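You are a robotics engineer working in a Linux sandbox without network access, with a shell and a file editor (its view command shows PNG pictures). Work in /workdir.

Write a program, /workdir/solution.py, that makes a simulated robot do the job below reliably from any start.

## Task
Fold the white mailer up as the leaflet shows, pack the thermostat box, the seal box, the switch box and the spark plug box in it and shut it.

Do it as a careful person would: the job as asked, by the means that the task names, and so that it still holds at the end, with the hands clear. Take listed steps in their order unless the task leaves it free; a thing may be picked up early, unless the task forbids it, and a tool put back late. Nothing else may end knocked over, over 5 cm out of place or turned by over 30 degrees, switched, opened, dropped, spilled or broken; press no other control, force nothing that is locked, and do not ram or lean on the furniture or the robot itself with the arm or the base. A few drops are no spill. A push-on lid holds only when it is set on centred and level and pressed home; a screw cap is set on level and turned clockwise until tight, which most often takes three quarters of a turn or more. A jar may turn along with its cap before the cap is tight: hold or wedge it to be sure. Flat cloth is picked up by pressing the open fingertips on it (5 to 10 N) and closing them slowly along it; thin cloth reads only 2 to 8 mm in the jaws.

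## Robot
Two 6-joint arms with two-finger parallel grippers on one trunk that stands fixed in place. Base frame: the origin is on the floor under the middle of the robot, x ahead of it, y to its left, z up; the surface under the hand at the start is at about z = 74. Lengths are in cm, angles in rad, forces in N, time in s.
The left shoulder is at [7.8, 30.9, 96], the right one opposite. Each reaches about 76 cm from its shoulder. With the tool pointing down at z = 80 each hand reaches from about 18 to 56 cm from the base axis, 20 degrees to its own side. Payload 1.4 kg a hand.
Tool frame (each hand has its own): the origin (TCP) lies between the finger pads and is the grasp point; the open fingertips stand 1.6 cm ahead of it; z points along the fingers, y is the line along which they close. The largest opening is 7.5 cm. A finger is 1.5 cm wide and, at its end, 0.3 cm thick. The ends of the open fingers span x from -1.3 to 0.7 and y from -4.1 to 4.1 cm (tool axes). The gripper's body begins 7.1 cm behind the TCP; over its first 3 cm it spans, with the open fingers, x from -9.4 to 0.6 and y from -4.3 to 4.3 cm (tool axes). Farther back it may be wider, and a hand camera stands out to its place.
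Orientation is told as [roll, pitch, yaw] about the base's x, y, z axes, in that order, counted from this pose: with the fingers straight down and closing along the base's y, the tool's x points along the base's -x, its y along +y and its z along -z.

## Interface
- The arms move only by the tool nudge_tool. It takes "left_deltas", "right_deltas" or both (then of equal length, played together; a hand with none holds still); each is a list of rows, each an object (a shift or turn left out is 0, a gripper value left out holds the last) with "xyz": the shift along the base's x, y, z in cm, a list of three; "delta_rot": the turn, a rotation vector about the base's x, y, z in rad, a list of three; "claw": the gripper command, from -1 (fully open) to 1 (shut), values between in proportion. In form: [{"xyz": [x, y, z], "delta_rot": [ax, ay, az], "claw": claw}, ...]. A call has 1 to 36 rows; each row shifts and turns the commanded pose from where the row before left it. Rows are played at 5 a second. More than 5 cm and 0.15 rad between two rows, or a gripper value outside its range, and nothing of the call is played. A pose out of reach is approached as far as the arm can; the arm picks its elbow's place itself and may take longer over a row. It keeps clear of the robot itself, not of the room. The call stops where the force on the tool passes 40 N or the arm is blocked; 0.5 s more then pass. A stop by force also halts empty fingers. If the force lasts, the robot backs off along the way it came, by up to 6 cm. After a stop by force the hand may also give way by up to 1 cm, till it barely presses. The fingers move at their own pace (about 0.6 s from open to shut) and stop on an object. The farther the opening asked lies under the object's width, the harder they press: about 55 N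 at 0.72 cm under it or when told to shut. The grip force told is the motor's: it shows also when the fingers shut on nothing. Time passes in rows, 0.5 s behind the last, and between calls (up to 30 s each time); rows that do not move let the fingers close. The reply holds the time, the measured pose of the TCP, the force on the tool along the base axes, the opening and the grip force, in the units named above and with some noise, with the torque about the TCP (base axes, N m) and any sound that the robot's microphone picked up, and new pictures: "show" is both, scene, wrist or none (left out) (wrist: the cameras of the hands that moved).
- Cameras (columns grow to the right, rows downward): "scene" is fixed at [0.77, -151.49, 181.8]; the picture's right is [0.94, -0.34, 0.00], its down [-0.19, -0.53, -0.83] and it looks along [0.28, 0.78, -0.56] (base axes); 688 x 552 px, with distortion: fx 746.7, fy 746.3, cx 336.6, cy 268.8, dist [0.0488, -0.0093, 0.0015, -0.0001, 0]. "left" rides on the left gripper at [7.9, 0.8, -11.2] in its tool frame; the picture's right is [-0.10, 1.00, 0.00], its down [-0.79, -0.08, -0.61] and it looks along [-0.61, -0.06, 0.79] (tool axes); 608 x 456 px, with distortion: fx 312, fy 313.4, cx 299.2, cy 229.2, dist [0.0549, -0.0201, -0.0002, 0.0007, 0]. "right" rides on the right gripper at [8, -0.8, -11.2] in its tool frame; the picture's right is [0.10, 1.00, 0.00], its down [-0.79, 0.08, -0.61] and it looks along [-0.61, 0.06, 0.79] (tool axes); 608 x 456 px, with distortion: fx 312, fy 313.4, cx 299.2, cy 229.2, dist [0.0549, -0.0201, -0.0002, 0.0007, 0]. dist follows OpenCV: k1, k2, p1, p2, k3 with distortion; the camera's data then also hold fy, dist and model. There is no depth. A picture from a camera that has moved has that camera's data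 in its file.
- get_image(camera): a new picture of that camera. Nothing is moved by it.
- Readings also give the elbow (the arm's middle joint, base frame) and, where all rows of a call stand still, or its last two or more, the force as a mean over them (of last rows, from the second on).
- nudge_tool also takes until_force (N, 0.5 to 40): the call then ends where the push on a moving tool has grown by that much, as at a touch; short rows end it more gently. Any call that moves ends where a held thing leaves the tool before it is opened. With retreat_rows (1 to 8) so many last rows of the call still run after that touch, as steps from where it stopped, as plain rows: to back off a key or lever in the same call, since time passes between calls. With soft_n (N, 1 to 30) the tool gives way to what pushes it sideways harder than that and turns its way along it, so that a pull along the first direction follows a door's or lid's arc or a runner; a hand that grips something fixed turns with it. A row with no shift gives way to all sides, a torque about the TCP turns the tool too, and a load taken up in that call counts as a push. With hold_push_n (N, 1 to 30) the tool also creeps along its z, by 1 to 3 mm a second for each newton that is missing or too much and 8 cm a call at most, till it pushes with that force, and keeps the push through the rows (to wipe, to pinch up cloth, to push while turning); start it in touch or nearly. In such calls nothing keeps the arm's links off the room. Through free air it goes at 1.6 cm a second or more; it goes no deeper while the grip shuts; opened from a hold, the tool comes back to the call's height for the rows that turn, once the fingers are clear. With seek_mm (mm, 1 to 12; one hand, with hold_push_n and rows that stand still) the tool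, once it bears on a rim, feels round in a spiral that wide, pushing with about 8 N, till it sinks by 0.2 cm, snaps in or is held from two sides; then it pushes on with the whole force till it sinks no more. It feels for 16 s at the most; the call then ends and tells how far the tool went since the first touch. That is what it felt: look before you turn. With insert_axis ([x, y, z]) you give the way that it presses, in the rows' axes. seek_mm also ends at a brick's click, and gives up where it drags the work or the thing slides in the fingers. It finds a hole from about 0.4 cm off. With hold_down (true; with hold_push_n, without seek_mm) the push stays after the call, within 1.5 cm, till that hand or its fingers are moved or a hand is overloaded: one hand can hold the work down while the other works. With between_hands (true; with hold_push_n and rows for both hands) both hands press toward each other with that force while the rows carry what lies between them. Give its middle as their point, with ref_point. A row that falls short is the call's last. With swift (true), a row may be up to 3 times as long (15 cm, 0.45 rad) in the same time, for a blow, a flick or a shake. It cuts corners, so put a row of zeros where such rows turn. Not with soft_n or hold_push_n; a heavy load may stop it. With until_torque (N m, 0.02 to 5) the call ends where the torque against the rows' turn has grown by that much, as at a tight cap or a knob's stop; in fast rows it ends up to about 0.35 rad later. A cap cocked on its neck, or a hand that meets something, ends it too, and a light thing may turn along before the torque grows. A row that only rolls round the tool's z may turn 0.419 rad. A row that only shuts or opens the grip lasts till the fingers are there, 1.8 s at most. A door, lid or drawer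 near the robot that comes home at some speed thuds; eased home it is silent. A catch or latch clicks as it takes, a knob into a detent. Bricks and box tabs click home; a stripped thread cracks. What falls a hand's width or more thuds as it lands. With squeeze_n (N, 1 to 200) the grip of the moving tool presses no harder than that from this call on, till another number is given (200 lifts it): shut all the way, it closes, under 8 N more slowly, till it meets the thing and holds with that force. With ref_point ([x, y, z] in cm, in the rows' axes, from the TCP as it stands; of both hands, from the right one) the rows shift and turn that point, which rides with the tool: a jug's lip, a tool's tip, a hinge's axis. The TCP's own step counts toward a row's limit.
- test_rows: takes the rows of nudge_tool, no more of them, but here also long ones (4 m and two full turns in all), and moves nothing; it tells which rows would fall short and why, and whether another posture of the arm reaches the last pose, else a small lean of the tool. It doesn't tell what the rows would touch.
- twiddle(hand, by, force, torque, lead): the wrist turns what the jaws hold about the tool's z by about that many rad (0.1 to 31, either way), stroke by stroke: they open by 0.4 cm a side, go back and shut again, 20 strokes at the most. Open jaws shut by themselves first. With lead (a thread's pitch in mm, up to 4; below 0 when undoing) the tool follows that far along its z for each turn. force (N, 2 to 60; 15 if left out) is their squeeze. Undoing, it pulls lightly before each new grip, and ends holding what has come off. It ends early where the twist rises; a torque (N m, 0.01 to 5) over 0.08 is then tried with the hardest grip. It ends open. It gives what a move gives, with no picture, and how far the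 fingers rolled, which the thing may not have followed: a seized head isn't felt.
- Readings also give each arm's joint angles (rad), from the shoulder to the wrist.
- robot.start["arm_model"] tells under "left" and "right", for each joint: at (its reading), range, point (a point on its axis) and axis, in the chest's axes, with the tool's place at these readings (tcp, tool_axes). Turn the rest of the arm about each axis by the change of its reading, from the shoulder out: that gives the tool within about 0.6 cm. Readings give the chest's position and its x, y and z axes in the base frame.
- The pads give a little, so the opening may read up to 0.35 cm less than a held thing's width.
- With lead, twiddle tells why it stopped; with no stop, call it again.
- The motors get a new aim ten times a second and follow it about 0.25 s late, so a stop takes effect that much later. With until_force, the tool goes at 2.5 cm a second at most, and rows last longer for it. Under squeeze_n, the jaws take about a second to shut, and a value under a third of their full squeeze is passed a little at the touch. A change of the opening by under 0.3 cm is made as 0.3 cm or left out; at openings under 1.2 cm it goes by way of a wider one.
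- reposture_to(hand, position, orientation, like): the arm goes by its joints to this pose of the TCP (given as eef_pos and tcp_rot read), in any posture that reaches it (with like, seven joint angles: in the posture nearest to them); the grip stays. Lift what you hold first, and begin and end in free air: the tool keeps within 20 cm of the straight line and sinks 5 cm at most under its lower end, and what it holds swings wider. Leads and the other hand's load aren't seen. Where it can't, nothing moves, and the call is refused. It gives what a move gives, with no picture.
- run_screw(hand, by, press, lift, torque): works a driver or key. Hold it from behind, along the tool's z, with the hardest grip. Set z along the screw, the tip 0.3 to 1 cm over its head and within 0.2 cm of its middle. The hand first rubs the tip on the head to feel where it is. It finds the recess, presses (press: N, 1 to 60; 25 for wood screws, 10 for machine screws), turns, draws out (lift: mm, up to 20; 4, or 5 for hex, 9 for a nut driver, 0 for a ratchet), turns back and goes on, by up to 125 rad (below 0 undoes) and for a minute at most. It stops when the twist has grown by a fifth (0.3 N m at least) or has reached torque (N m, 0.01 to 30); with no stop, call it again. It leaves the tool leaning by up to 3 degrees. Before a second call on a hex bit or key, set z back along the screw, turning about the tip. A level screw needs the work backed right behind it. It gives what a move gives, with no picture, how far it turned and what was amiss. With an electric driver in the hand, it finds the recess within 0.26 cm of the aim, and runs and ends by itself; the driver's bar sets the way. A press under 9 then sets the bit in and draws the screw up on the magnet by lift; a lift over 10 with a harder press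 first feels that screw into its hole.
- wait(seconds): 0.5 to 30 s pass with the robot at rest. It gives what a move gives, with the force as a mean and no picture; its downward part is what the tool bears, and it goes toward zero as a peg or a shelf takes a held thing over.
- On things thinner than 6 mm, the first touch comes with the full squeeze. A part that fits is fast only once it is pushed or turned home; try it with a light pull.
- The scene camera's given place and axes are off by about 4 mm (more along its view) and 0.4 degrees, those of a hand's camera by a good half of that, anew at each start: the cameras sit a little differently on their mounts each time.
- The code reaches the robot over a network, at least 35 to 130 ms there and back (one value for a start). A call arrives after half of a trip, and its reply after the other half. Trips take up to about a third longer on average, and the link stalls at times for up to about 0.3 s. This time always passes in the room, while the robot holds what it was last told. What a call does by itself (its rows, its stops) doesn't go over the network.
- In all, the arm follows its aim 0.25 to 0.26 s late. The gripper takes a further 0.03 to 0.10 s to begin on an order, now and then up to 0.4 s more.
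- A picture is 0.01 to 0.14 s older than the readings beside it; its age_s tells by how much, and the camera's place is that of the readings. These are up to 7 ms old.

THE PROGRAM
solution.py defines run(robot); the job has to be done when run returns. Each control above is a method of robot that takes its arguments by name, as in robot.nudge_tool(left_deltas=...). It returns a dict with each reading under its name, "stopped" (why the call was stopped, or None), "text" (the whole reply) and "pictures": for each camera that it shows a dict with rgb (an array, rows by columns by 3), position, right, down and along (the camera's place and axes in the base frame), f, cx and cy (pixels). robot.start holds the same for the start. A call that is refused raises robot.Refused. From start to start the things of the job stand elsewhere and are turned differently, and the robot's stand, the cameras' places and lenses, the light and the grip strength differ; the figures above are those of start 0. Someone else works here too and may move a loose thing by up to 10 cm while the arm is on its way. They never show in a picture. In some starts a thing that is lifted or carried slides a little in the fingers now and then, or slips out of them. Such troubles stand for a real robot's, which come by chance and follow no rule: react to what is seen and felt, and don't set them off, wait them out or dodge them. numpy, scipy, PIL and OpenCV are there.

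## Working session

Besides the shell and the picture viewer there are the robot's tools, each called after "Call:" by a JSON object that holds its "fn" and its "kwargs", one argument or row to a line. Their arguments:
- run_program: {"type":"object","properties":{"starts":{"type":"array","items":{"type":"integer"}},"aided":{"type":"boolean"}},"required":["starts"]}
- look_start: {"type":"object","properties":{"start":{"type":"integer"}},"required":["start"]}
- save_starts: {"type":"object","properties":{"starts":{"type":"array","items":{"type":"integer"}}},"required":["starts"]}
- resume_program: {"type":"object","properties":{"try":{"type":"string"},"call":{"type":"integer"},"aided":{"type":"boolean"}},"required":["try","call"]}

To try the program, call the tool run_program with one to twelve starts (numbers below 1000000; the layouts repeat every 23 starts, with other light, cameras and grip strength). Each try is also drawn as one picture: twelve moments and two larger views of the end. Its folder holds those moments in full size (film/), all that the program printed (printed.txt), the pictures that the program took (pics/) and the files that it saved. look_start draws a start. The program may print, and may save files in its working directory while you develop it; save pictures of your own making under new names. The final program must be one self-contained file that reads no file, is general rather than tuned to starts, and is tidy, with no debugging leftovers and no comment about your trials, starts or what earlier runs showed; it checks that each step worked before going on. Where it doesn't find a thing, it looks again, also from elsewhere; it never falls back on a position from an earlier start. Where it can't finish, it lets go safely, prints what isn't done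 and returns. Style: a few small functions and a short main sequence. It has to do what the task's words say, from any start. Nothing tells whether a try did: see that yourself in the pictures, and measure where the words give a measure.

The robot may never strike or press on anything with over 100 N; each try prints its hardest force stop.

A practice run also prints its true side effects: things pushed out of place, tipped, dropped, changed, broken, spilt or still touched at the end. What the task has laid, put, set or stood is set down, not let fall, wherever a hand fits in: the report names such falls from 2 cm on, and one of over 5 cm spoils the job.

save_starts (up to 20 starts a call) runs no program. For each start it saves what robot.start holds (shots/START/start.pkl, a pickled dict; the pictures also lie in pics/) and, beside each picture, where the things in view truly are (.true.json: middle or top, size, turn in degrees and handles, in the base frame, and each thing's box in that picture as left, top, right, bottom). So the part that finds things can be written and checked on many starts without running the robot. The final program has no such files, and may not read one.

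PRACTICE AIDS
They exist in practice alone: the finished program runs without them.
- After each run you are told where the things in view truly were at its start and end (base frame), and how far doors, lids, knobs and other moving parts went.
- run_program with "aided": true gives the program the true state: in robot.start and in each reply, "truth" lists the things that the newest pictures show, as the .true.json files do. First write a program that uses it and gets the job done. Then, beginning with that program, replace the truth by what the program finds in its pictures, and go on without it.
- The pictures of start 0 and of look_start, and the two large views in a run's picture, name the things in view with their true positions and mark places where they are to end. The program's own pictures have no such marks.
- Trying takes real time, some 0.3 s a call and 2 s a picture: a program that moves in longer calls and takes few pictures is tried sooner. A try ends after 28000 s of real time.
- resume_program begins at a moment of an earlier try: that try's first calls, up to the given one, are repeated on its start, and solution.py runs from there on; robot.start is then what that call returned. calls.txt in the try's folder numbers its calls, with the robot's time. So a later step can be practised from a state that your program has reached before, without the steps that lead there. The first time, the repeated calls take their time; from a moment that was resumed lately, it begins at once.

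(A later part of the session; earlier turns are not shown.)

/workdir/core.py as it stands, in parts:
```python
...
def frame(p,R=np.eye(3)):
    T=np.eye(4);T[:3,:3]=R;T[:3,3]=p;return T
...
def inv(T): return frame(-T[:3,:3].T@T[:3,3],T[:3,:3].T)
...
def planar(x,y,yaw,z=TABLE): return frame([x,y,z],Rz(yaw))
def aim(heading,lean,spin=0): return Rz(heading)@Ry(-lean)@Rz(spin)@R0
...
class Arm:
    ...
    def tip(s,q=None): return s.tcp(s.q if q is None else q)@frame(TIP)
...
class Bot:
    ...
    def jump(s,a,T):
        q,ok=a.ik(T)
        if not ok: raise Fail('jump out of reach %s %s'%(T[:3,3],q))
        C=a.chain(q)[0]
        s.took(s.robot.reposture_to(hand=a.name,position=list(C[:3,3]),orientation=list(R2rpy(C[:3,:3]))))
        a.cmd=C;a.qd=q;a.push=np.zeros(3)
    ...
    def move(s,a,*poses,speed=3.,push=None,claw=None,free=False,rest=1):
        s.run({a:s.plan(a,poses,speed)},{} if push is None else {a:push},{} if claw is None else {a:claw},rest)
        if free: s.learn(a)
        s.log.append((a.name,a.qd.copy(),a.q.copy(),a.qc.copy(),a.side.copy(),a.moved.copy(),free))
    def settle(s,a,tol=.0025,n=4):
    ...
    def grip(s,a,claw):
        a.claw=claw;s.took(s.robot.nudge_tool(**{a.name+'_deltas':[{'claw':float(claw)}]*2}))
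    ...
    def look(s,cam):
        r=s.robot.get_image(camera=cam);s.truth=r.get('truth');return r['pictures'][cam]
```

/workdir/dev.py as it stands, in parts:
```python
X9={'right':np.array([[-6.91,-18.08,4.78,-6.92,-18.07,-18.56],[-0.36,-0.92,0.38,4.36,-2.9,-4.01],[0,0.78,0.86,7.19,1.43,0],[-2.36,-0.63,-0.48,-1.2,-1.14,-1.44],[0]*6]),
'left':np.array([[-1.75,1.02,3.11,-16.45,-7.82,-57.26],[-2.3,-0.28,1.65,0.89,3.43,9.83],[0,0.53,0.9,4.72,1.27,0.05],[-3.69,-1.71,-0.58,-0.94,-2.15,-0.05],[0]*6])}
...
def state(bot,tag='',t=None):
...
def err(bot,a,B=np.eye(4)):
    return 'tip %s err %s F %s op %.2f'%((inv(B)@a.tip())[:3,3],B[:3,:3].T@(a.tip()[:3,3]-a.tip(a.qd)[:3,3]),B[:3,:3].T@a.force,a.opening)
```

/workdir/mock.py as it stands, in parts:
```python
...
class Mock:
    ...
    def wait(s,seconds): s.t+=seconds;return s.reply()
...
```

```bash
cd /workdir && ls && cat core.py
```

```text
__pycache__
ana1.py
ana2.py
ana3.py
ana4.py
ana5.py
ana6.py
ana7.py
ana8.py
cam.py
core.py
dev.py
e1.py
e2.py
fits.pkl
fits2.pkl
geo.py
kin.py
lib0.py
lib1.py
mk
mock.py
mosaic.pkl
pics
runs
shape.py
shots
show_truth.py
solution.py
start0
vis.py
import numpy as np, cv2, pickle, time, re
from scipy.spatial.transform import Rotation as Rot
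np.set_printoptions(precision=2,suppress=True,linewidth=200)
D=np.pi/180
R0=np.diag([-1.,1,-1])
JOINTS=[0,1,3,4,5,6]
KP=np.array([80,80,80,10,10,10.])
TIP=np.array([.15,0,1.6])
TABLE=74.
def rod(a,t):
    K=np.array([[0,-a[2],a[1]],[a[2],0,-a[0]],[-a[1],a[0],0]])
    return np.eye(3)+np.sin(t)*K+(1-np.cos(t))*K@K
def frame(p,R=np.eye(3)):
    T=np.eye(4);T[:3,:3]=R;T[:3,3]=p;return T
def expR(v): return cv2.Rodrigues(np.asarray(v,float))[0]
def logR(R): return Rot.from_matrix(R).as_rotvec()
def se3(v): return frame(v[:3],expR(v[3:]))
def inv(T): return frame(-T[:3,:3].T@T[:3,3],T[:3,:3].T)
def tf(T,P): return np.asarray(P,float)@T[:3,:3].T+T[:3,3]
def Rx(a): return rod((1,0,0),a*D)
def Ry(a): return rod((0,1,0),a*D)
def Rz(a): return rod((0,0,1),a*D)
def planar(x,y,yaw,z=TABLE): return frame([x,y,z],Rz(yaw))
def aim(heading,lean,spin=0): return Rz(heading)@Ry(-lean)@Rz(spin)@R0
def rpy2R(r): return Rot.from_euler('xyz',r).as_matrix()@R0
def R2rpy(R): return Rot.from_matrix(R@R0.T).as_euler('xyz')
def between(A,B,u): return frame(A[:3,3]*(1-u)+B[:3,3]*u,expR(u*logR(B[:3,:3]@A[:3,:3].T))@A[:3,:3])
def gap(A,B): return np.linalg.norm(A[:3,3]-B[:3,3]),np.linalg.norm(logR(B[:3,:3]@A[:3,:3].T))
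class Fail(Exception): pass
class Arm:
    def __init__(s,robot,name):
        st=robot if isinstance(robot,dict) else robot.start
        s.robot=robot;s.name=name;m=st['arm_model'][name]
        s.at=np.array(m['at'])[JOINTS];s.rng=np.array(m['range'])[JOINTS]
        C=np.array(st['chest axes']).T;c=np.array(st['chest position'])
        s.pt=np.array(m['point'])[JOINTS]@C.T+c;s.ax=np.array(m['axis'])[JOINTS]@C.T
        s.ax/=np.linalg.norm(s.ax,axis=1)[:,None]
        s.home=frame(C@np.array(m['tcp'])+c,Rot.from_matrix(C@np.array(m['tool_axes']).T).as_matrix())
        s.x=np.zeros((5,6));s.q=s.at.copy();s.qd=s.q.copy();s.side=np.zeros(6);s.play=np.zeros(6)
        s.cmd=s.home.copy();s.claw=-1.;s.push=np.zeros(3)
        s.dead=np.array([[-7,-26,-15,-18,-13,-13],[5,19,16,10,12,11]])/1000
    def chain(s,q):
        R=np.eye(3);t=np.zeros(3);P=np.empty((6,3));A=np.empty((6,3))
        for i in range(6):
            P[i]=R@s.pt[i]+t;A[i]=R@s.ax[i]
            Ri=cv2.Rodrigues(s.ax[i]*(q[i]-s.at[i]))[0]
            t=t+R@(s.pt[i]-Ri@s.pt[i]);R=R@Ri
        return frame(t,R)@s.home,P,A
    def gravity(s,q):
        T,P,A=s.chain(q)
        c=np.array([(P[1]+P[2])/2,(P[2]+P[3])/2,P[3],P[4],P[5],tf(T,[-4,0,-9])])
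        m=np.array([1.2,.9,.35,.4,.4,.6])[None]*(np.array([2,3,3,4,5,6])[None]>np.arange(6)[:,None])
        lever=(m@c-m.sum(1)[:,None]*P)/100
        return 9.81*(A[:,1]*lever[:,0]-A[:,0]*lever[:,1])
    def tcp(s,q,x=None,play=None,g=None):
        x=s.x if x is None else x
        dq=(x[0]+x[2]*(s.gravity(q) if g is None else g)+x[3]*(s.play if play is None else play))/1000
        return se3(x[4]*[.1,.1,.1,.001,.001,.001])@s.chain(q+dq)[0]
    def tip(s,q=None): return s.tcp(s.q if q is None else q)@frame(TIP)
    def jac(s,q):
        T,P,A=s.chain(q);return np.vstack([np.cross(A,tf(T,TIP)-P).T,A.T])
    def ik(s,T,q=None,n=60):
        q=(s.qd if q is None else q).copy();W=np.array([.05,.05,.05,1,1,1])
        for k in range(n):
            C=s.tip(q);e=np.r_[T[:3,3]-C[:3,3],logR(T[:3,:3]@C[:3,:3].T)]*W
            if np.abs(e).max()<2e-4: break
            J=s.jac(q)*W[:,None];dq=J.T@np.linalg.solve(J@J.T+2e-4*np.eye(6),e)
            q=np.clip(q+dq*min(1,.4/np.abs(dq).max()),s.rng[:,0]+.04,s.rng[:,1]-.04)
        return q,np.abs(e).max()<3e-3
    def read(s,r):
        q=np.array(r[s.name+'_joint angles'])[JOINTS]
        s.play=np.clip(s.play+(q-s.q)/.004,-1,1);s.q=q
        s.opening=r[s.name+'_opening'];s.force=np.array(r[s.name+'_ft_force'])
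    def order(s,q,side,push):
        lag=s.dead.mean(0)+side*(s.dead[1]-s.dead[0])/2
        return np.clip(q+lag+s.jac(q)[:3].T@push/100/KP,s.rng[:,0]+.005,s.rng[:,1]-.005)
class Bot:
    def __init__(s,robot):
        s.robot=robot;s.L=Arm(robot,'left');s.R=Arm(robot,'right');s.last=robot.start;s.log=[]
        for a in (s.L,s.R): a.read(robot.start)
    def took(s,r):
        s.last=r
        for a in (s.L,s.R): a.read(r)
        return r
    def jump(s,a,T):
        q,ok=a.ik(T)
        if not ok: raise Fail('jump out of reach %s %s'%(T[:3,3],q))
        C=a.chain(q)[0]
        s.took(s.robot.reposture_to(hand=a.name,position=list(C[:3,3]),orientation=list(R2rpy(C[:3,:3]))))
        a.cmd=C;a.qd=q;a.push=np.zeros(3)
    def plan(s,a,poses,speed=2.,push=None,claw=None):
        """joint targets, one per row"""
        T=a.tip(a.qd);q=a.qd;Q=[]
        for G in poses:
            d,t=gap(T,G);n=max(1,int(np.ceil(max(d,t*22)/(speed*.2)-1e-6)))
            for k in range(1,n+1):
                q,ok=a.ik(between(T,G,k/n),q)
                if not ok: raise Fail('%s out of reach %s %s'%(a.name,G[:3,3],q))
                Q.append(q)
            T=G
        return Q
    def run(s,plans,push={},claw={},rest=1,centre=False):
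        n=max(len(Q) for Q in plans.values());orders={}
        for a,Q in plans.items():
            Q=np.array([a.qd]+list(Q));u=np.linspace(0,len(Q)-1,n+1)
            Q=np.stack([np.interp(u,np.arange(len(Q)),Q[:,j]) for j in range(6)],1)
            goal=np.array(push.get(a,a.push),float);O=[];side=a.side.copy()
            for k in range(1,n+1):
                dq=Q[min(k+1,n)]-Q[k-1]
                side=np.clip(side+np.clip(dq/.0015,-1,1),-1,1)
                O.append(a.order(Q[k],side,a.push+(goal-a.push)*k/n))
            O+=[O[-1]]*rest
            a.moved=Q[-1]-Q[max(0,n-4)]
            a.qd=Q[-1];a.side=side;a.push=goal;a.claw=claw.get(a,a.claw);orders[a]=O;a.qc=O[-1]
        return s.send(orders)
    def send(s,orders):
        rows={a:[] for a in orders}
        for k in range(len(next(iter(orders.values())))):
            G={a:a.chain(O[k])[0] for a,O in orders.items()}
            m=int(max(max(gap(a.cmd,G[a])[0]/4.8,gap(a.cmd,G[a])[1]/.145) for a in G))+1
            for a in G:
                rows[a]+=[{'xyz':list((G[a][:3,3]-a.cmd[:3,3])/m),'delta_rot':list(logR(G[a][:3,:3]@a.cmd[:3,:3].T)/m),'claw':float(a.claw)}]*m
                a.cmd=G[a]
        for i in range(0,len(next(iter(rows.values()))),36):
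            r=s.took(s.robot.nudge_tool(**{a.name+'_deltas':v[i:i+36] for a,v in rows.items()}))
            extra=[t for t in r['text'].split('\n') if not t.startswith(('left_','right_','chest','clock','left joints','right joints'))]
            if extra: print('  >>',r['stopped'],extra)
            if r['stopped'] or 'out of reach' in r['text']: raise Fail('short')
        return r
    def learn(s,a):
        e=a.qc-a.q
        for j in range(6):
            if abs(a.moved[j])>.004 and abs(a.side[j])==1:
                k=int(a.side[j]>0);a.dead[k,j]+=.6*(np.clip(e[j],a.dead[k,j]-.01,a.dead[k,j]+.01)-a.dead[k,j])
    def move(s,a,*poses,speed=3.,push=None,claw=None,free=False,rest=1):
        s.run({a:s.plan(a,poses,speed)},{} if push is None else {a:push},{} if claw is None else {a:claw},rest)
        if free: s.learn(a)
        s.log.append((a.name,a.qd.copy(),a.q.copy(),a.qc.copy(),a.side.copy(),a.moved.copy(),free))
    def settle(s,a,tol=.0025,n=4):
        goal=a.qd.copy()
        for i in range(n):
            e=goal-a.q;big=np.abs(e)>tol*np.array([.6,.6,1,2,2,4])
            if not big.any(): break
            side=np.where(big,np.sign(e),0);qc=a.order(np.where(big,goal,a.q),side,a.push)
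            s.send({a:[qc]*3});a.qc=qc;a.side=side
            for j in np.where(big)[0]: a.dead[int(side[j]>0),j]+=.7*np.clip(goal[j]-a.q[j],-.01,.01)
        return i
    def grip(s,a,claw):
        a.claw=claw;s.took(s.robot.nudge_tool(**{a.name+'_deltas':[{'claw':float(claw)}]*2}))
    def wait(s,t): s.took(s.robot.wait(seconds=t))
    def look(s,cam):
        r=s.robot.get_image(camera=cam);s.truth=r.get('truth');return r['pictures'][cam]
```

```bash
cd /workdir && cat dev.py && cat mk && cat e1.py && cat mock.py
```

```text
X9={'right':np.array([[-6.91,-18.08,4.78,-6.92,-18.07,-18.56],[-0.36,-0.92,0.38,4.36,-2.9,-4.01],[0,0.78,0.86,7.19,1.43,0],[-2.36,-0.63,-0.48,-1.2,-1.14,-1.44],[0]*6]),
'left':np.array([[-1.75,1.02,3.11,-16.45,-7.82,-57.26],[-2.3,-0.28,1.65,0.89,3.43,9.83],[0,0.53,0.9,4.72,1.27,0.05],[-3.69,-1.71,-0.58,-0.94,-2.15,-0.05],[0]*6])}
SHORT={'front wall':'F','back wall':'B','lid':'Lid','tuck flap':'T','front ear':'fe','back ear':'be','outer wall':'o','wall top':'t','inner wall':'i','lid wing':'w'}
def things(t): return t['things'] if isinstance(t,dict) else t
def state(bot,tag='',t=None):
    t=t or bot.last.get('truth')
    if not t: print(tag);return
    out={};m=''
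    for x in things(t):
        n=x['name']
        if n=='white mailer': m='%s yaw %s tilt %s'%(x['centre'],x['yaw'],x['tilt'])
        elif 'now' in x:
            n=n[13:];pre=''
            if n.startswith(('left','right')): pre=n[0].upper();n=n.split(' ',1)[1]
            out[pre+SHORT[n]]=x['now']
    print('%-14s t=%.0f'%(tag,bot.last['clock']),m,' '.join('%s=%.0f'%(k,v) for k,v in sorted(out.items()) if abs(v)>=1))
def err(bot,a,B=np.eye(4)):
    return 'tip %s err %s F %s op %.2f'%((inv(B)@a.tip())[:3,3],B[:3,:3].T@(a.tip()[:3,3]-a.tip(a.qd)[:3,3]),B[:3,:3].T@a.force,a.opening)
#!/bin/bash
cat core.py dev.py "$@" > solution.py; python3 -m py_compile solution.py
def run(robot):
    bot=Bot(robot);L,R=bot.L,bot.R
    for a in (L,R): a.x=X9[a.name]
    B=planar(39.4,-4.5,-91)
    def P(x,y,z,h,l,s=0): return B@frame([x,y,z],aim(h,l,s))
    def V(*v): return B[:3,:3]@v
    o=(90,18,-90)
    try:
        bot.jump(L,P(-6,1,8,15,38));bot.grip(L,1)
        bot.jump(R,P(6,-12,8,*o));bot.grip(R,1)
        bot.move(L,P(-6,1,2,15,38),free=True)
        bot.move(L,P(-6,1,.3,15,38),speed=1.5)
        bot.move(L,P(-6,1,.3,15,38),push=[0,0,-12],rest=3);print(err(bot,L,B))
        bot.move(R,P(6,-11.8,2,*o),free=True);bot.settle(R)
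        bot.move(R,P(6,-11.8,.2,*o),speed=1.5);print(err(bot,R,B))
        bot.move(R,P(6,-11.8,.2,*o),push=[0,0,-2]);print(err(bot,R,B))
        z=(inv(B)@R.tip())[2,3]
        bot.move(R,P(6,-11.1,z,*o),speed=1,push=V(0,3,-1));print(err(bot,R,B))
        bot.move(R,P(6,-11.0,z,*o),speed=1,push=V(0,5,0));print(err(bot,R,B))
        bot.look('scene');state(bot,'ready',bot.truth)
        for th in (3,6,10,20,30,45,60,75,90):
            r=5.85 if th<25 else 5.3 if th<40 else 4.8
            bot.move(R,P(6,-5.15-r*np.cos(th*D),z+r*np.sin(th*D),*o),speed=1.5,push=V(0,4 if th<25 else 1,0));print(th,err(bot,R,B));state(bot,'lift')
        bot.look('scene');state(bot,'up',bot.truth)
        bot.move(R,P(6,-11,6,*o),speed=3,push=[0,0,0]);state(bot,'rel')
        for t in (1,3,10,30): bot.wait(t);state(bot,'wait')
        bot.look('scene');state(bot,'end',bot.truth)
    except (Fail,robot.Refused) as e: print('FAIL',e)
import sys,importlib.util
from shape import *
class Mock:
    class Refused(Exception): pass
    def __init__(s,start=9,every=3):
        s.start=pickle.load(open(f'shots/{start}/start.pkl','rb'));s.arms={n:Arm(s.start,n) for n in ('left','right')}
        for a in s.arms.values(): a.qc=a.at.copy();a.opening=7.5
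        s.t=0;s.n=0;s.every=every
    def reply(s):
        r=dict(stopped=None,text='',clock=s.t,pictures={})
        for n,a in s.arms.items():
            q=np.zeros(7);q[JOINTS]=a.q;r[n+'_joint angles']=list(q);r[n+'_opening']=a.opening;r[n+'_ft_force']=[0,0,0]
        return r
    def to(s,a,T):
        a.cmd=T;a.qc,ok=a.ik(T@frame(TIP),a.qc)
        if not ok: print('   MOCK unreachable',a.name,T[:3,3],a.qc)
        a.q=np.clip(a.q,a.qc-a.dead[1],a.qc-a.dead[0])
    def check(s,worst):
        P={n:arm_pieces(a,a.qc,a.opening) for n,a in s.arms.items()}
        d=dist(P['left'],P['right'],3)
        if d[1]:
            m=d[0]-(2 if 'm4' in d else 1.2 if 'm5' in d else 0)
            if m<worst.get('arms',(.8,))[0]: worst['arms']=(round(m,1),)+d[1:]
        for n,a in s.arms.items():
            del P[n]['upper'];d=dist(P[n],BODY,1.2)
            if d[1] and d[0]<worst.get(n+' body',(9,))[0]: worst[n+' body']=(round(d[0],1),d[1])
            z,k=min((v[:,2].min()-74,k) for k,v in arm_pieces(a,a.q,a.opening).items() if k[:2] not in('f0','f1'))
            if a.tip()[2,3]>73.6 and z<worst.get(n+' table',(.4,))[0]: worst[n+' table']=(round(z,1),k)
    def where(s):
        f=sys._getframe();o=[]
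        while f:
            if f.f_code.co_filename.endswith('solution.py') and f.f_code.co_name not in('send','move','jump'): o.append('%s:%d'%(f.f_code.co_name,f.f_lineno))
            f=f.f_back
        return o
    def reposture_to(s,hand,position,orientation,like=None):
        a=s.arms[hand];s.to(a,frame(position,rpy2R(orientation)));a.q=a.qc.copy();s.t+=1;w={};s.check(w)
        if w: print('   MOCK jump',s.where(),w)
        return s.reply()
    def nudge_tool(s,left_deltas=None,right_deltas=None,**kw):
        w={};n=len(left_deltas or right_deltas);s.n+=1
        for k in range(n):
            for a,rows in ((s.arms['left'],left_deltas),(s.arms['right'],right_deltas)):
                if rows:
                    r=rows[k];s.to(a,frame(a.cmd[:3,3]+r.get('xyz',0),expR(r.get('delta_rot',np.zeros(3)))@a.cmd[:3,:3]))
                    if 'claw' in r: a.opening=(1-r['claw'])*3.75
            if (n-1-k)%s.every==0: s.check(w)
        s.t+=n*.2+.6
        if w: print('   MOCK',s.where(),w)
        return s.reply()
    def wait(s,seconds): s.t+=seconds;return s.reply()
    def get_image(s,camera): return {'pictures':{camera:None}}
if __name__=='__main__':
    sp=importlib.util.spec_from_file_location('solution','solution.py');m=importlib.util.module_from_spec(sp);sp.loader.exec_module(m)
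    r=Mock(int(sys.argv[1]) if len(sys.argv)>1 else 9);m.run(r);print('time',r.t,'calls',r.n)
```

```bash
cd /workdir && sed -i 's/o=(90,18,-90)/o=(90,15,-60)/' e1.py && ./mk e1.py && python3 mock.py 9; cat shape.py; ls start0/pics shots/9 shots/9/pics
```

```text
  >> None ['']
  >> None ['']
  >> None ['']
tip [-9.06 -3.04 -3.79] err [-3.14 -4.03 -4.13] F [0. 0. 0.] op 0.00
  >> None ['']
  >> None ['']
tip [  5.97 -11.82   0.2 ] err [-0. -0.  0.] F [0. 0. 0.] op 0.00
  >> None ['']
tip [  6.23 -12.1   -0.07] err [ 0.24 -0.29 -0.27] F [0. 0. 0.] op 0.00
  >> None ['']
tip [ 5.12 -9.36  0.56] err [-0.88  1.8   0.65] F [0. 0. 0.] op 0.00
  >> None ['']
tip [ 4.65 -7.66  1.17] err [-1.35  3.34  1.24] F [0. 0. 0.] op 0.00
ready
  >> None ['']
3 tip [ 4.83 -7.88  1.42] err [-1.15  3.08  1.21] F [0. 0. 0.] op 0.00
lift
  >> None ['']
6 tip [ 4.91 -7.98  1.69] err [-1.09  2.99  1.16] F [0. 0. 0.] op 0.00
lift
  >> None ['']
10 tip [ 4.89 -7.96  2.1 ] err [-1.11  2.96  1.16] F [0. 0. 0.] op 0.00
lift
  >> None ['']
20 tip [ 4.94 -7.69  3.09] err [-1.06  2.96  1.17] F [0. 0. 0.] op 0.00
lift
  >> None ['']
30 tip [ 5.79 -8.91  2.89] err [-0.25  0.81  0.32] F [0. 0. 0.] op 0.00
lift
  >> None ['']
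45 tip [ 5.78 -7.75  3.61] err [-0.21  0.79  0.27] F [0. 0. 0.] op 0.00
lift
  >> None ['']
60 tip [ 5.8  -6.76  4.35] err [-0.2   0.79  0.27] F [0. 0. 0.] op 0.00
lift
  >> None ['']
75 tip [ 5.81 -5.58  4.87] err [-0.19  0.8   0.28] F [0. 0. 0.] op 0.00
lift
  >> None ['']
90 tip [ 5.82 -4.34  5.01] err [-0.18  0.81  0.29] F [0. 0. 0.] op 0.00
lift
up
  >> None ['']
rel
wait
wait
wait
wait
end
time 80.0 calls 20
from core import *
from scipy.spatial import ConvexHull, cKDTree
import itertools
def box(x,y,z): return np.array(list(itertools.product(x,y,z)),float)
def cyl(a,b,r,n=12):
    a,b=np.array(a,float),np.array(b,float);d=(b-a)/np.linalg.norm(b-a);u=np.cross(d,[.3,.5,.81]);u/=np.linalg.norm(u);v=np.cross(d,u)
    return np.array([p+r*(np.cos(t)*u+np.sin(t)*v) for p in (a,b) for t in np.arange(n)*2*np.pi/n])
def finger():
    lv=[(1.6,-.4,.3,.3),(0,-2,.62,.45),(-1.2,-3.2,.9,.5),(-3.2,-5.6,1.5,.6),(-4.6,-9.4,1.9,1.2),(-6.4,-9.4,2.3,1.4)]
    S=[np.array([(.7,0,z),(.7,t,z),(max(x,-2.2),t,z),(x,t2,z),(x,0,z)]) for z,x,t,t2 in lv]
    return [np.vstack([a,b]) for a,b in zip(S,S[1:])]
def hand_pieces(opening,name='right'):
    P={}
    for sg in (1,-1):
        for i,f in enumerate(finger()): P['f%d%+d'%(i,sg)]=(f+[0,opening/2,0])*[1,sg,1]
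    P['rack']=box((-6,.6),(-opening/2-2,opening/2+2),(-7.2,-6.3))
    P['rail']=box((-9.4,.6),(-4.3,4.3),(-8.5,-7.1))
    P['motor']=cyl((-4.4,0,-8.5),(-4.4,0,-19),2.9)
    P['blk']=box((-9.4,-7.2),(-1.2,1.2),(-10.5,-8.5))
    y=-.8 if name=='right' else .8
    P['cam']=box((-1,1),(-1,1),(-1,1))@Ry(-38).T+[8.6,y,-12]
    P['stalk']=cyl((-2,0,-12),(8,y,-12),.45,4)
    return P
def arm_pieces(a,q,opening):
    T,P,A=a.chain(q);out={k:tf(T,v) for k,v in hand_pieces(opening,a.name).items()}
    w=T[:3,3]+T[:3,:3]@[-4.4,0,-16.65]     # wrist centre
    d5=P[4]-w;d5/=np.linalg.norm(d5)
    out['m5']=cyl(w+d5*3,w+d5*8.5,2.9)
    up=P[3]-w;up/=np.linalg.norm(up)
    out['m4']=cyl(P[3]-A[3]*3.3,P[3]+A[3]*3.3,3.1)
    out['l4']=cyl(P[3],w+d5*5+up*2,2.2)
    out['fore']=cyl(P[3],P[2]+np.cross(A[2],P[2]-P[3])/np.linalg.norm(P[2]-P[3])*6,2.6)
    out['elbow']=cyl(P[2]-A[2]*4.5,P[2]+A[2]*4.5,4)
    out['upper']=cyl(P[1],P[2],3)
    return out
def gjk(A,B):
    v=A[0]-B[0];S=v[None]
    for it in range(40):
        w=A[np.argmin(A@v)]-B[np.argmax(B@v)]
        if v@v-v@w<1e-3*np.sqrt(v@v)+1e-9: break
        S=np.vstack([S,w]);best=None;n=len(S)
        for k in range(n):
            for c in itertools.combinations(range(n-1),k):
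                X=S[list(c)+[n-1]]
                if k==0: lam=np.ones(1)
                else:
                    E=X[:-1]-X[-1]
                    try: l=np.linalg.solve(E@E.T,-E@X[-1])
                    except: continue
                    lam=np.r_[l,1-l.sum()]
                if lam.min()<-1e-9: continue
                p=lam@X
                if best is None or p@p<best[0]@best[0]: best=(p,X)
        v,S=best
        if v@v<1e-8 or len(S)==4: return 0.
    return np.sqrt(v@v)
def dist(PA,PB,lim=8):
    c=[]
    SA={k:(v.mean(0),np.linalg.norm(v-v.mean(0),axis=1).max()) for k,v in PA.items()};SB={k:(v.mean(0),np.linalg.norm(v-v.mean(0),axis=1).max()) for k,v in PB.items()}
    for ka,(ca,ra) in SA.items():
        for kb,(cb,rb) in SB.items():
            d=ca-cb;n=np.linalg.norm(d)
            if n-ra-rb<lim: u=d/n;c.append(((PA[ka]@u).min()-(PB[kb]@u).max(),ka,kb))
    best=(lim,None,None)
    for lb,ka,kb in sorted(c):
        if lb>=best[0]: break
        d=gjk(PA[ka],PB[kb])
        if d<best[0]: best=(d,ka,kb)
        if d==0: break
    return best
BODY={'plate':box((-6,16),(-43,43),(79,85.3))}
shots/9:
pics
start.pkl

shots/9/pics:
000_left.json
000_left.png
000_left.true.json
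000_right.json
000_right.png
000_right.true.json
000_scene.json
000_scene.png
000_scene.true.json

start0/pics:
000_left.json
000_left.png
000_right.json
000_right.png
000_scene.json
000_scene.png
```

View /workdir/start0/pics/000_scene.png

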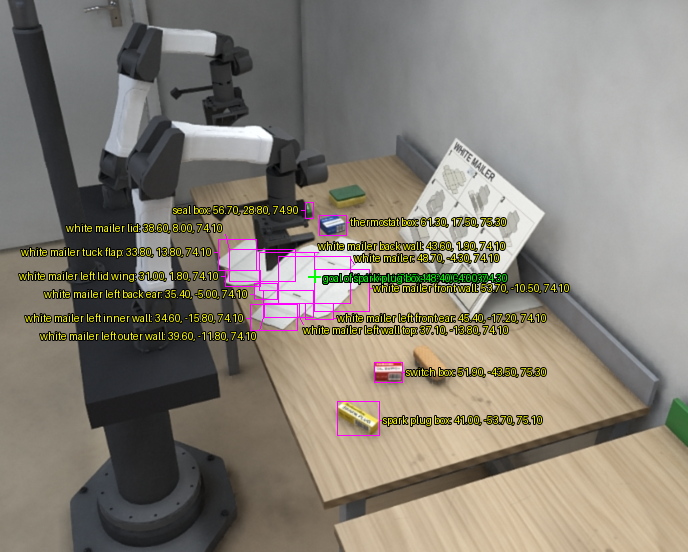

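Call:
{"fn": "run_program", "kwargs": {
  "starts": [9],
  "aided": true
}}

```text
start 9: the program ran to its end; ended at 88 s after 33 calls; force stops 0; side effects: parcel is still touched; picture: runs/014_start9/film.png
truly, at the start (base frame, cm): white mailer middle [39.4, -4.5, 74.1], turned -91.0 degrees; thermostat box middle [35.1, 28.5, 75.3], turned 165.0 degrees; white mailer inside top [39.8, -4.5, 74.3], turned -91.0 degrees; seal box middle [52.8, 32.2, 74.9], turned -61.0 degrees; switch box middle [40.7, -30.8, 75.3], turned 60.0 degrees; spark plug box middle [45.7, -41.7, 75.1], turned 151.0 degrees; white mailer right front ear middle [31.3, -15.0, 74.1], turned to -0.0 degrees (shut 90.0, open 0.0); white mailer front wall middle [31.4, -4.3, 74.1], turned to 0.0 degrees (shut 90.0, open 0.0); white mailer right outer wall middle [39.2, -16.2, 74.1], turned to -0.0 degrees (shut 90.0, open 0.0); white mailer right wall top middle [39.1, -19.4, 74.1], turned to -0.0 degrees (shut 90.0, open 0.0); white mailer right inner wall middle [39.0, -22.6, 74.1], turned to -0.0 degrees (shut 90.0, open 0.0); white mailer right back ear middle [47.1, -15.4, 74.1], turned to 0.0 degrees (shut 90.0, open 0.0); white mailer back wall middle [47.5, -4.7, 74.1], turned to -0.0 degrees (shut 90.0, open 0.0); white mailer left front ear middle [31.8, 6.5, 74.1], turned to -0.0 degrees (shut 90.0, open 0.0); white mailer left outer wall middle [39.7, 7.3, 74.1], turned to -0.0 degrees (shut 90.0, open 0.0); white mailer left wall top middle [39.8, 10.5, 74.1], turned to -0.0 degrees (shut 90.0, open 0.0)
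truly, at the end (base frame, cm): white mailer middle [39.5, -4.5, 74.1], turned -91.0 degrees; thermostat box middle [35.1, 28.5, 75.3], turned 165.0 degrees; white mailer inside top [39.9, -4.5, 74.3], turned -91.0 degrees; seal box middle [52.8, 32.2, 74.9], turned -61.0 degrees; switch box middle [40.7, -30.8, 75.3], turned 60.0 degrees; spark plug box middle [45.7, -41.7, 75.1], turned 151.0 degrees; white mailer left outer wall middle [39.8, 7.3, 74.2], turned to 0.0 degrees (shut 90.0, open 0.0); white mailer left wall top middle [39.9, 10.5, 74.2], turned to -0.0 degrees (shut 90.0, open 0.0); white mailer left back ear middle [47.7, 6.1, 74.2], turned to 0.0 degrees (shut 90.0, open 0.0); white mailer right front ear middle [31.4, -15.0, 74.2], turned to 0.0 degrees (shut 90.0, open 0.0); white mailer left front ear middle [31.9, 6.4, 74.2], turned to 0.0 degrees (shut 90.0, open 0.0); white mailer back wall middle [47.6, -4.7, 74.2], turned to 0.0 degrees (shut 90.0, open 0.0); white mailer front wall middle [31.5, -4.3, 74.2], turned to 0.0 degrees (shut 90.0, open 0.0); white mailer left inner wall middle [39.9, 13.7, 74.2], turned to -0.0 degrees (shut 90.0, open 0.0); white mailer right outer wall middle [39.3, -16.2, 74.2], turned to 0.0 degrees (shut 90.0, open 0.0); white mailer left lid wing middle [55.7, 5.0, 74.2], turned to 0.0 degrees (shut 90.0, open 0.0)
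truly, parts that move: white mailer right front ear turns from 90 (shut) to 0 (open) degrees: -0 at the start, -0 to -0 on the way, 0 at the end; white mailer front wall turns from 90 (shut) to 0 (open) degrees: 0 at the start, 0 to 0 on the way, 0 at the end; white mailer right outer wall turns from 90 (shut) to 0 (open) degrees: -0 at the start, -0 to -0 on the way, 0 at the end; white mailer right wall top turns from 90 (shut) to 0 (open) degrees: -0 at the start, -0 to -0 on the way, 0 at the end; white mailer right inner wall turns from 90 (shut) to 0 (open) degrees: -0 at the start, -0 to -0 on the way, -0 at the end; white mailer right back ear turns from 90 (shut) to 0 (open) degrees: 0 at the start, 0 to 0 on the way, 0 at the end; white mailer back wall turns from 90 (shut) to 0 (open) degrees: -0 at the start, -0 to -0 on the way, 0 at the end; white mailer left front ear turns from 90 (shut) to 0 (open) degrees: -0 at the start, -0 to -0 on the way, 0 at the end
tip [-6.25  0.73  0.06] err [-0.25 -0.27 -0.24] F [-1.46 -2.23 15.8 ] op 0.00
tip [  6.15 -11.99   0.27] err [ 0.21 -0.18  0.03] F [ 0.82 -1.29  5.7 ] op 0.00
tip [  6.12 -11.96   0.28] err [ 0.14 -0.15  0.08] F [ 0.21 -0.6   9.1 ] op 0.00
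tip [  6.1  -11.23   0.31] err [ 0.1  -0.14  0.03] F [ 0.19 -5.3   1.9 ] op 0.00
tip [ 4.83 -8.03  1.51] err [-1.18  3.06  1.25] F [ 0.93 -1.58  0.3 ] op 0.00
ready          t=25 [39.5, -4.5, 74.1] yaw -91.0 tilt 0 
3 tip [ 4.91 -7.55  1.78] err [-1.11  3.47  1.22] F [-1.01  0.68 -2.7 ] op 0.00
lift           t=26 [39.5, -4.5, 74.1] yaw -91.0 tilt 0 
6 tip [ 4.73 -7.31  2.32] err [-1.24  3.62  1.42] F [-0.82  1.19 -3.  ] op 0.00
lift           t=27 [39.5, -4.5, 74.1] yaw -91.0 tilt 0 
10 tip [ 4.9  -7.46  2.63] err [-1.1   3.44  1.33] F [-1.91  0.47 -1.9 ] op 0.00
lift           t=28 [39.5, -4.5, 74.1] yaw -91.0 tilt 0 
20 tip [ 5.17 -7.7   3.25] err [-0.85  2.92  0.96] F [-0.69 -0.81 -3.  ] op 0.00
lift           t=30 [39.5, -4.5, 74.1] yaw -91.0 tilt 0 
30 tip [ 5.78 -9.02  3.19] err [-0.22  0.72  0.25] F [-1.07 -1.62 -1.9 ] op 0.00
lift           t=32 [39.5, -4.5, 74.1] yaw -91.0 tilt 0 
45 tip [ 5.76 -7.89  3.87] err [-0.24  0.65  0.19] F [ 1.75 -2.67  0.  ] op 0.00
lift           t=33 [39.5, -4.5, 74.1] yaw -91.0 tilt 0 
60 tip [ 5.79 -6.9   4.65] err [-0.21  0.65  0.2 ] F [ 1.26 -3.18  0.6 ] op 0.00
lift           t=35 [39.5, -4.5, 74.1] yaw -91.0 tilt 0 
75 tip [ 5.77 -5.68  5.12] err [-0.23  0.71  0.19] F [ 1.26 -3.28  0.5 ] op 0.00
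lift           t=37 [39.5, -4.5, 74.1] yaw -91.0 tilt 0 
90 tip [ 5.79 -4.46  5.38] err [-0.21  0.69  0.29] F [ 1.03 -1.88  0.7 ] op 0.00
lift           t=39 [39.5, -4.5, 74.1] yaw -91.0 tilt 0 
up             t=39 [39.5, -4.5, 74.1] yaw -91.0 tilt 0 
rel            t=42 [39.5, -4.5, 74.1] yaw -91.0 tilt 0 
wait           t=43 [39.5, -4.5, 74.1] yaw -91.0 tilt 0 
wait           t=47 [39.5, -4.5, 74.1] yaw -91.0 tilt 0 
wait           t=57 [39.5, -4.5, 74.1] yaw -91.0 tilt 0 
wait           t=88 [39.5, -4.5, 74.1] yaw -91.0 tilt 0 
end            t=88 [39.5, -4.5, 74.1] yaw -91.0 tilt 0
```

View /workdir/runs/014_start9/film.png

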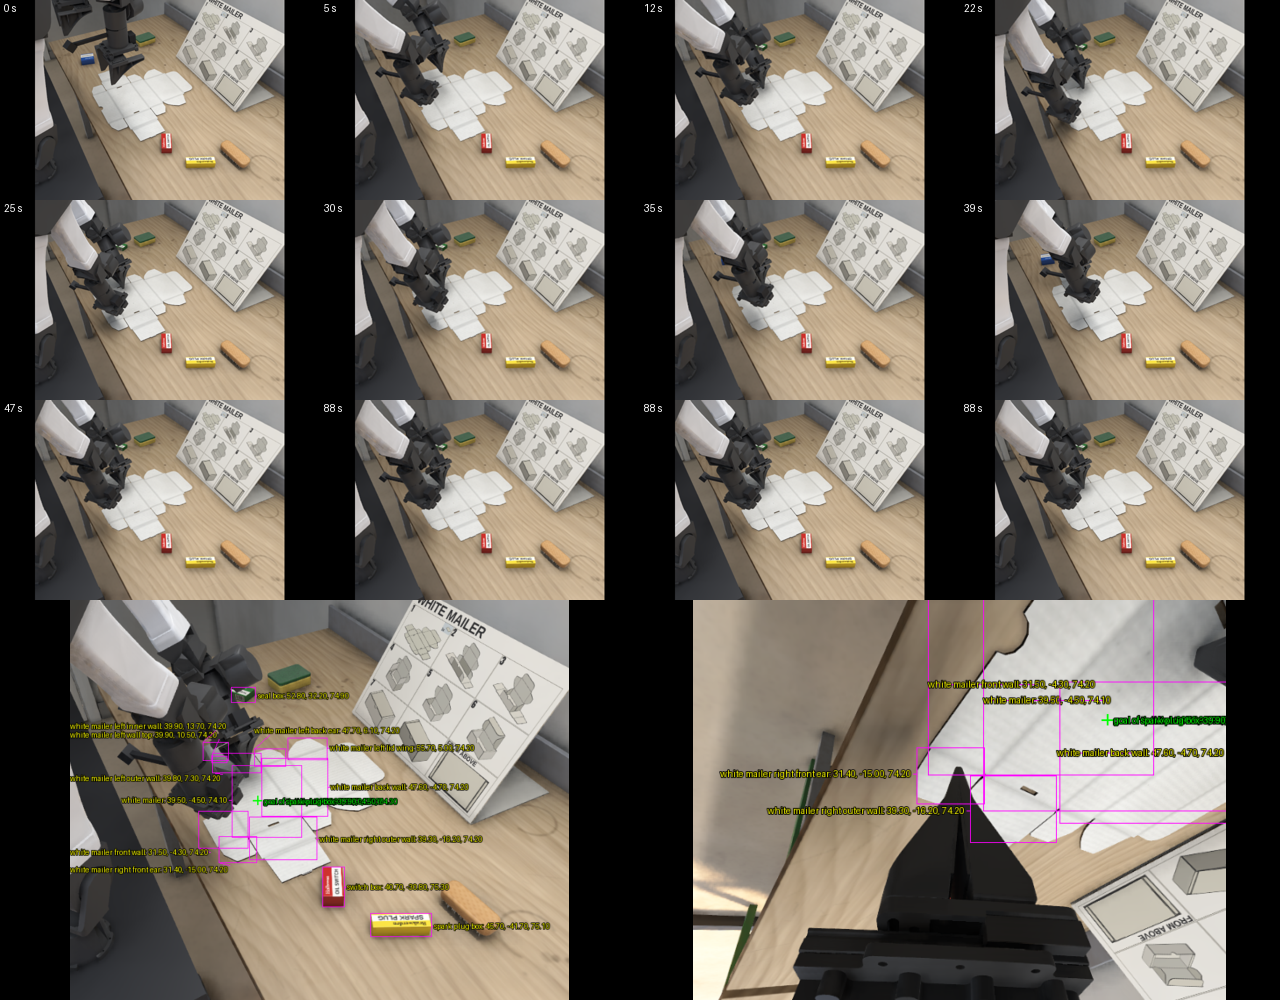

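```bash
cd /workdir && cat > e3.py <<'EOF'
def run(robot):
    bot=Bot(robot);L,R=bot.L,bot.R
    for a in (L,R): a.x=X9[a.name]
    B=planar(39.4,-4.5,-91)
    def P(x,y,z,h,l,s=0): return B@frame([x,y,z],aim(h,l,s))
    def V(*v): return B[:3,:3]@v
    o=(90,-3,-60)
    try:
        bot.jump(L,P(-6,1,8,15,38));bot.grip(L,1)
        bot.jump(R,P(6,-12,8,*o));bot.grip(R,1)
        bot.move(L,P(-6,1,2,15,38),free=True)
        bot.move(L,P(-6,1,.3,15,38),speed=1.5)
        bot.move(L,P(-6,1,.3,15,38),push=[0,0,-12],rest=3);print(err(bot,L,B))
        bot.move(R,P(6,-11.8,2,*o),free=True);bot.settle(R)
        bot.move(R,P(6,-11.8,.2,*o),speed=1.5);print(err(bot,R,B))
        bot.move(R,P(6,-11.8,.1,*o),push=[0,0,-1]);print(err(bot,R,B))
        z=(inv(B)@R.tip())[2,3]
        bot.move(R,P(6,-11.2,z,*o),speed=1,push=V(0,2,-1));print(err(bot,R,B))
        bot.move(R,P(6,-11.2,z,*o),speed=1,push=V(0,4,-1));print(err(bot,R,B))
        bot.look('scene');state(bot,'ready',bot.truth)
        for th in (3,6,10,20,30,45,60,75,90):
            r=5.85 if th<25 else 5.3 if th<40 else 4.8
            bot.move(R,P(6,-5.15-r*np.cos(th*D),z+r*np.sin(th*D),*o),speed=1.5,push=V(0,3 if th<25 else 1,0));print(th,err(bot,R,B));state(bot,'lift')
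        bot.look('scene');state(bot,'up',bot.truth)
        bot.move(R,P(6,-11,6,*o),speed=3,push=[0,0,0]);state(bot,'rel')
        for t in (1,3,10,30): bot.wait(t);state(bot,'wait')
        bot.look('scene');state(bot,'end',bot.truth)
    except (Fail,robot.Refused) as e: print('FAIL',e)
EOF
sed -i "s/if extra: print/if any(extra): print/" core.py; ./mk e3.py && python3 mock.py 9 | grep -E "MOCK|FAIL|time"
```

```text
time 80.2 calls 20
```

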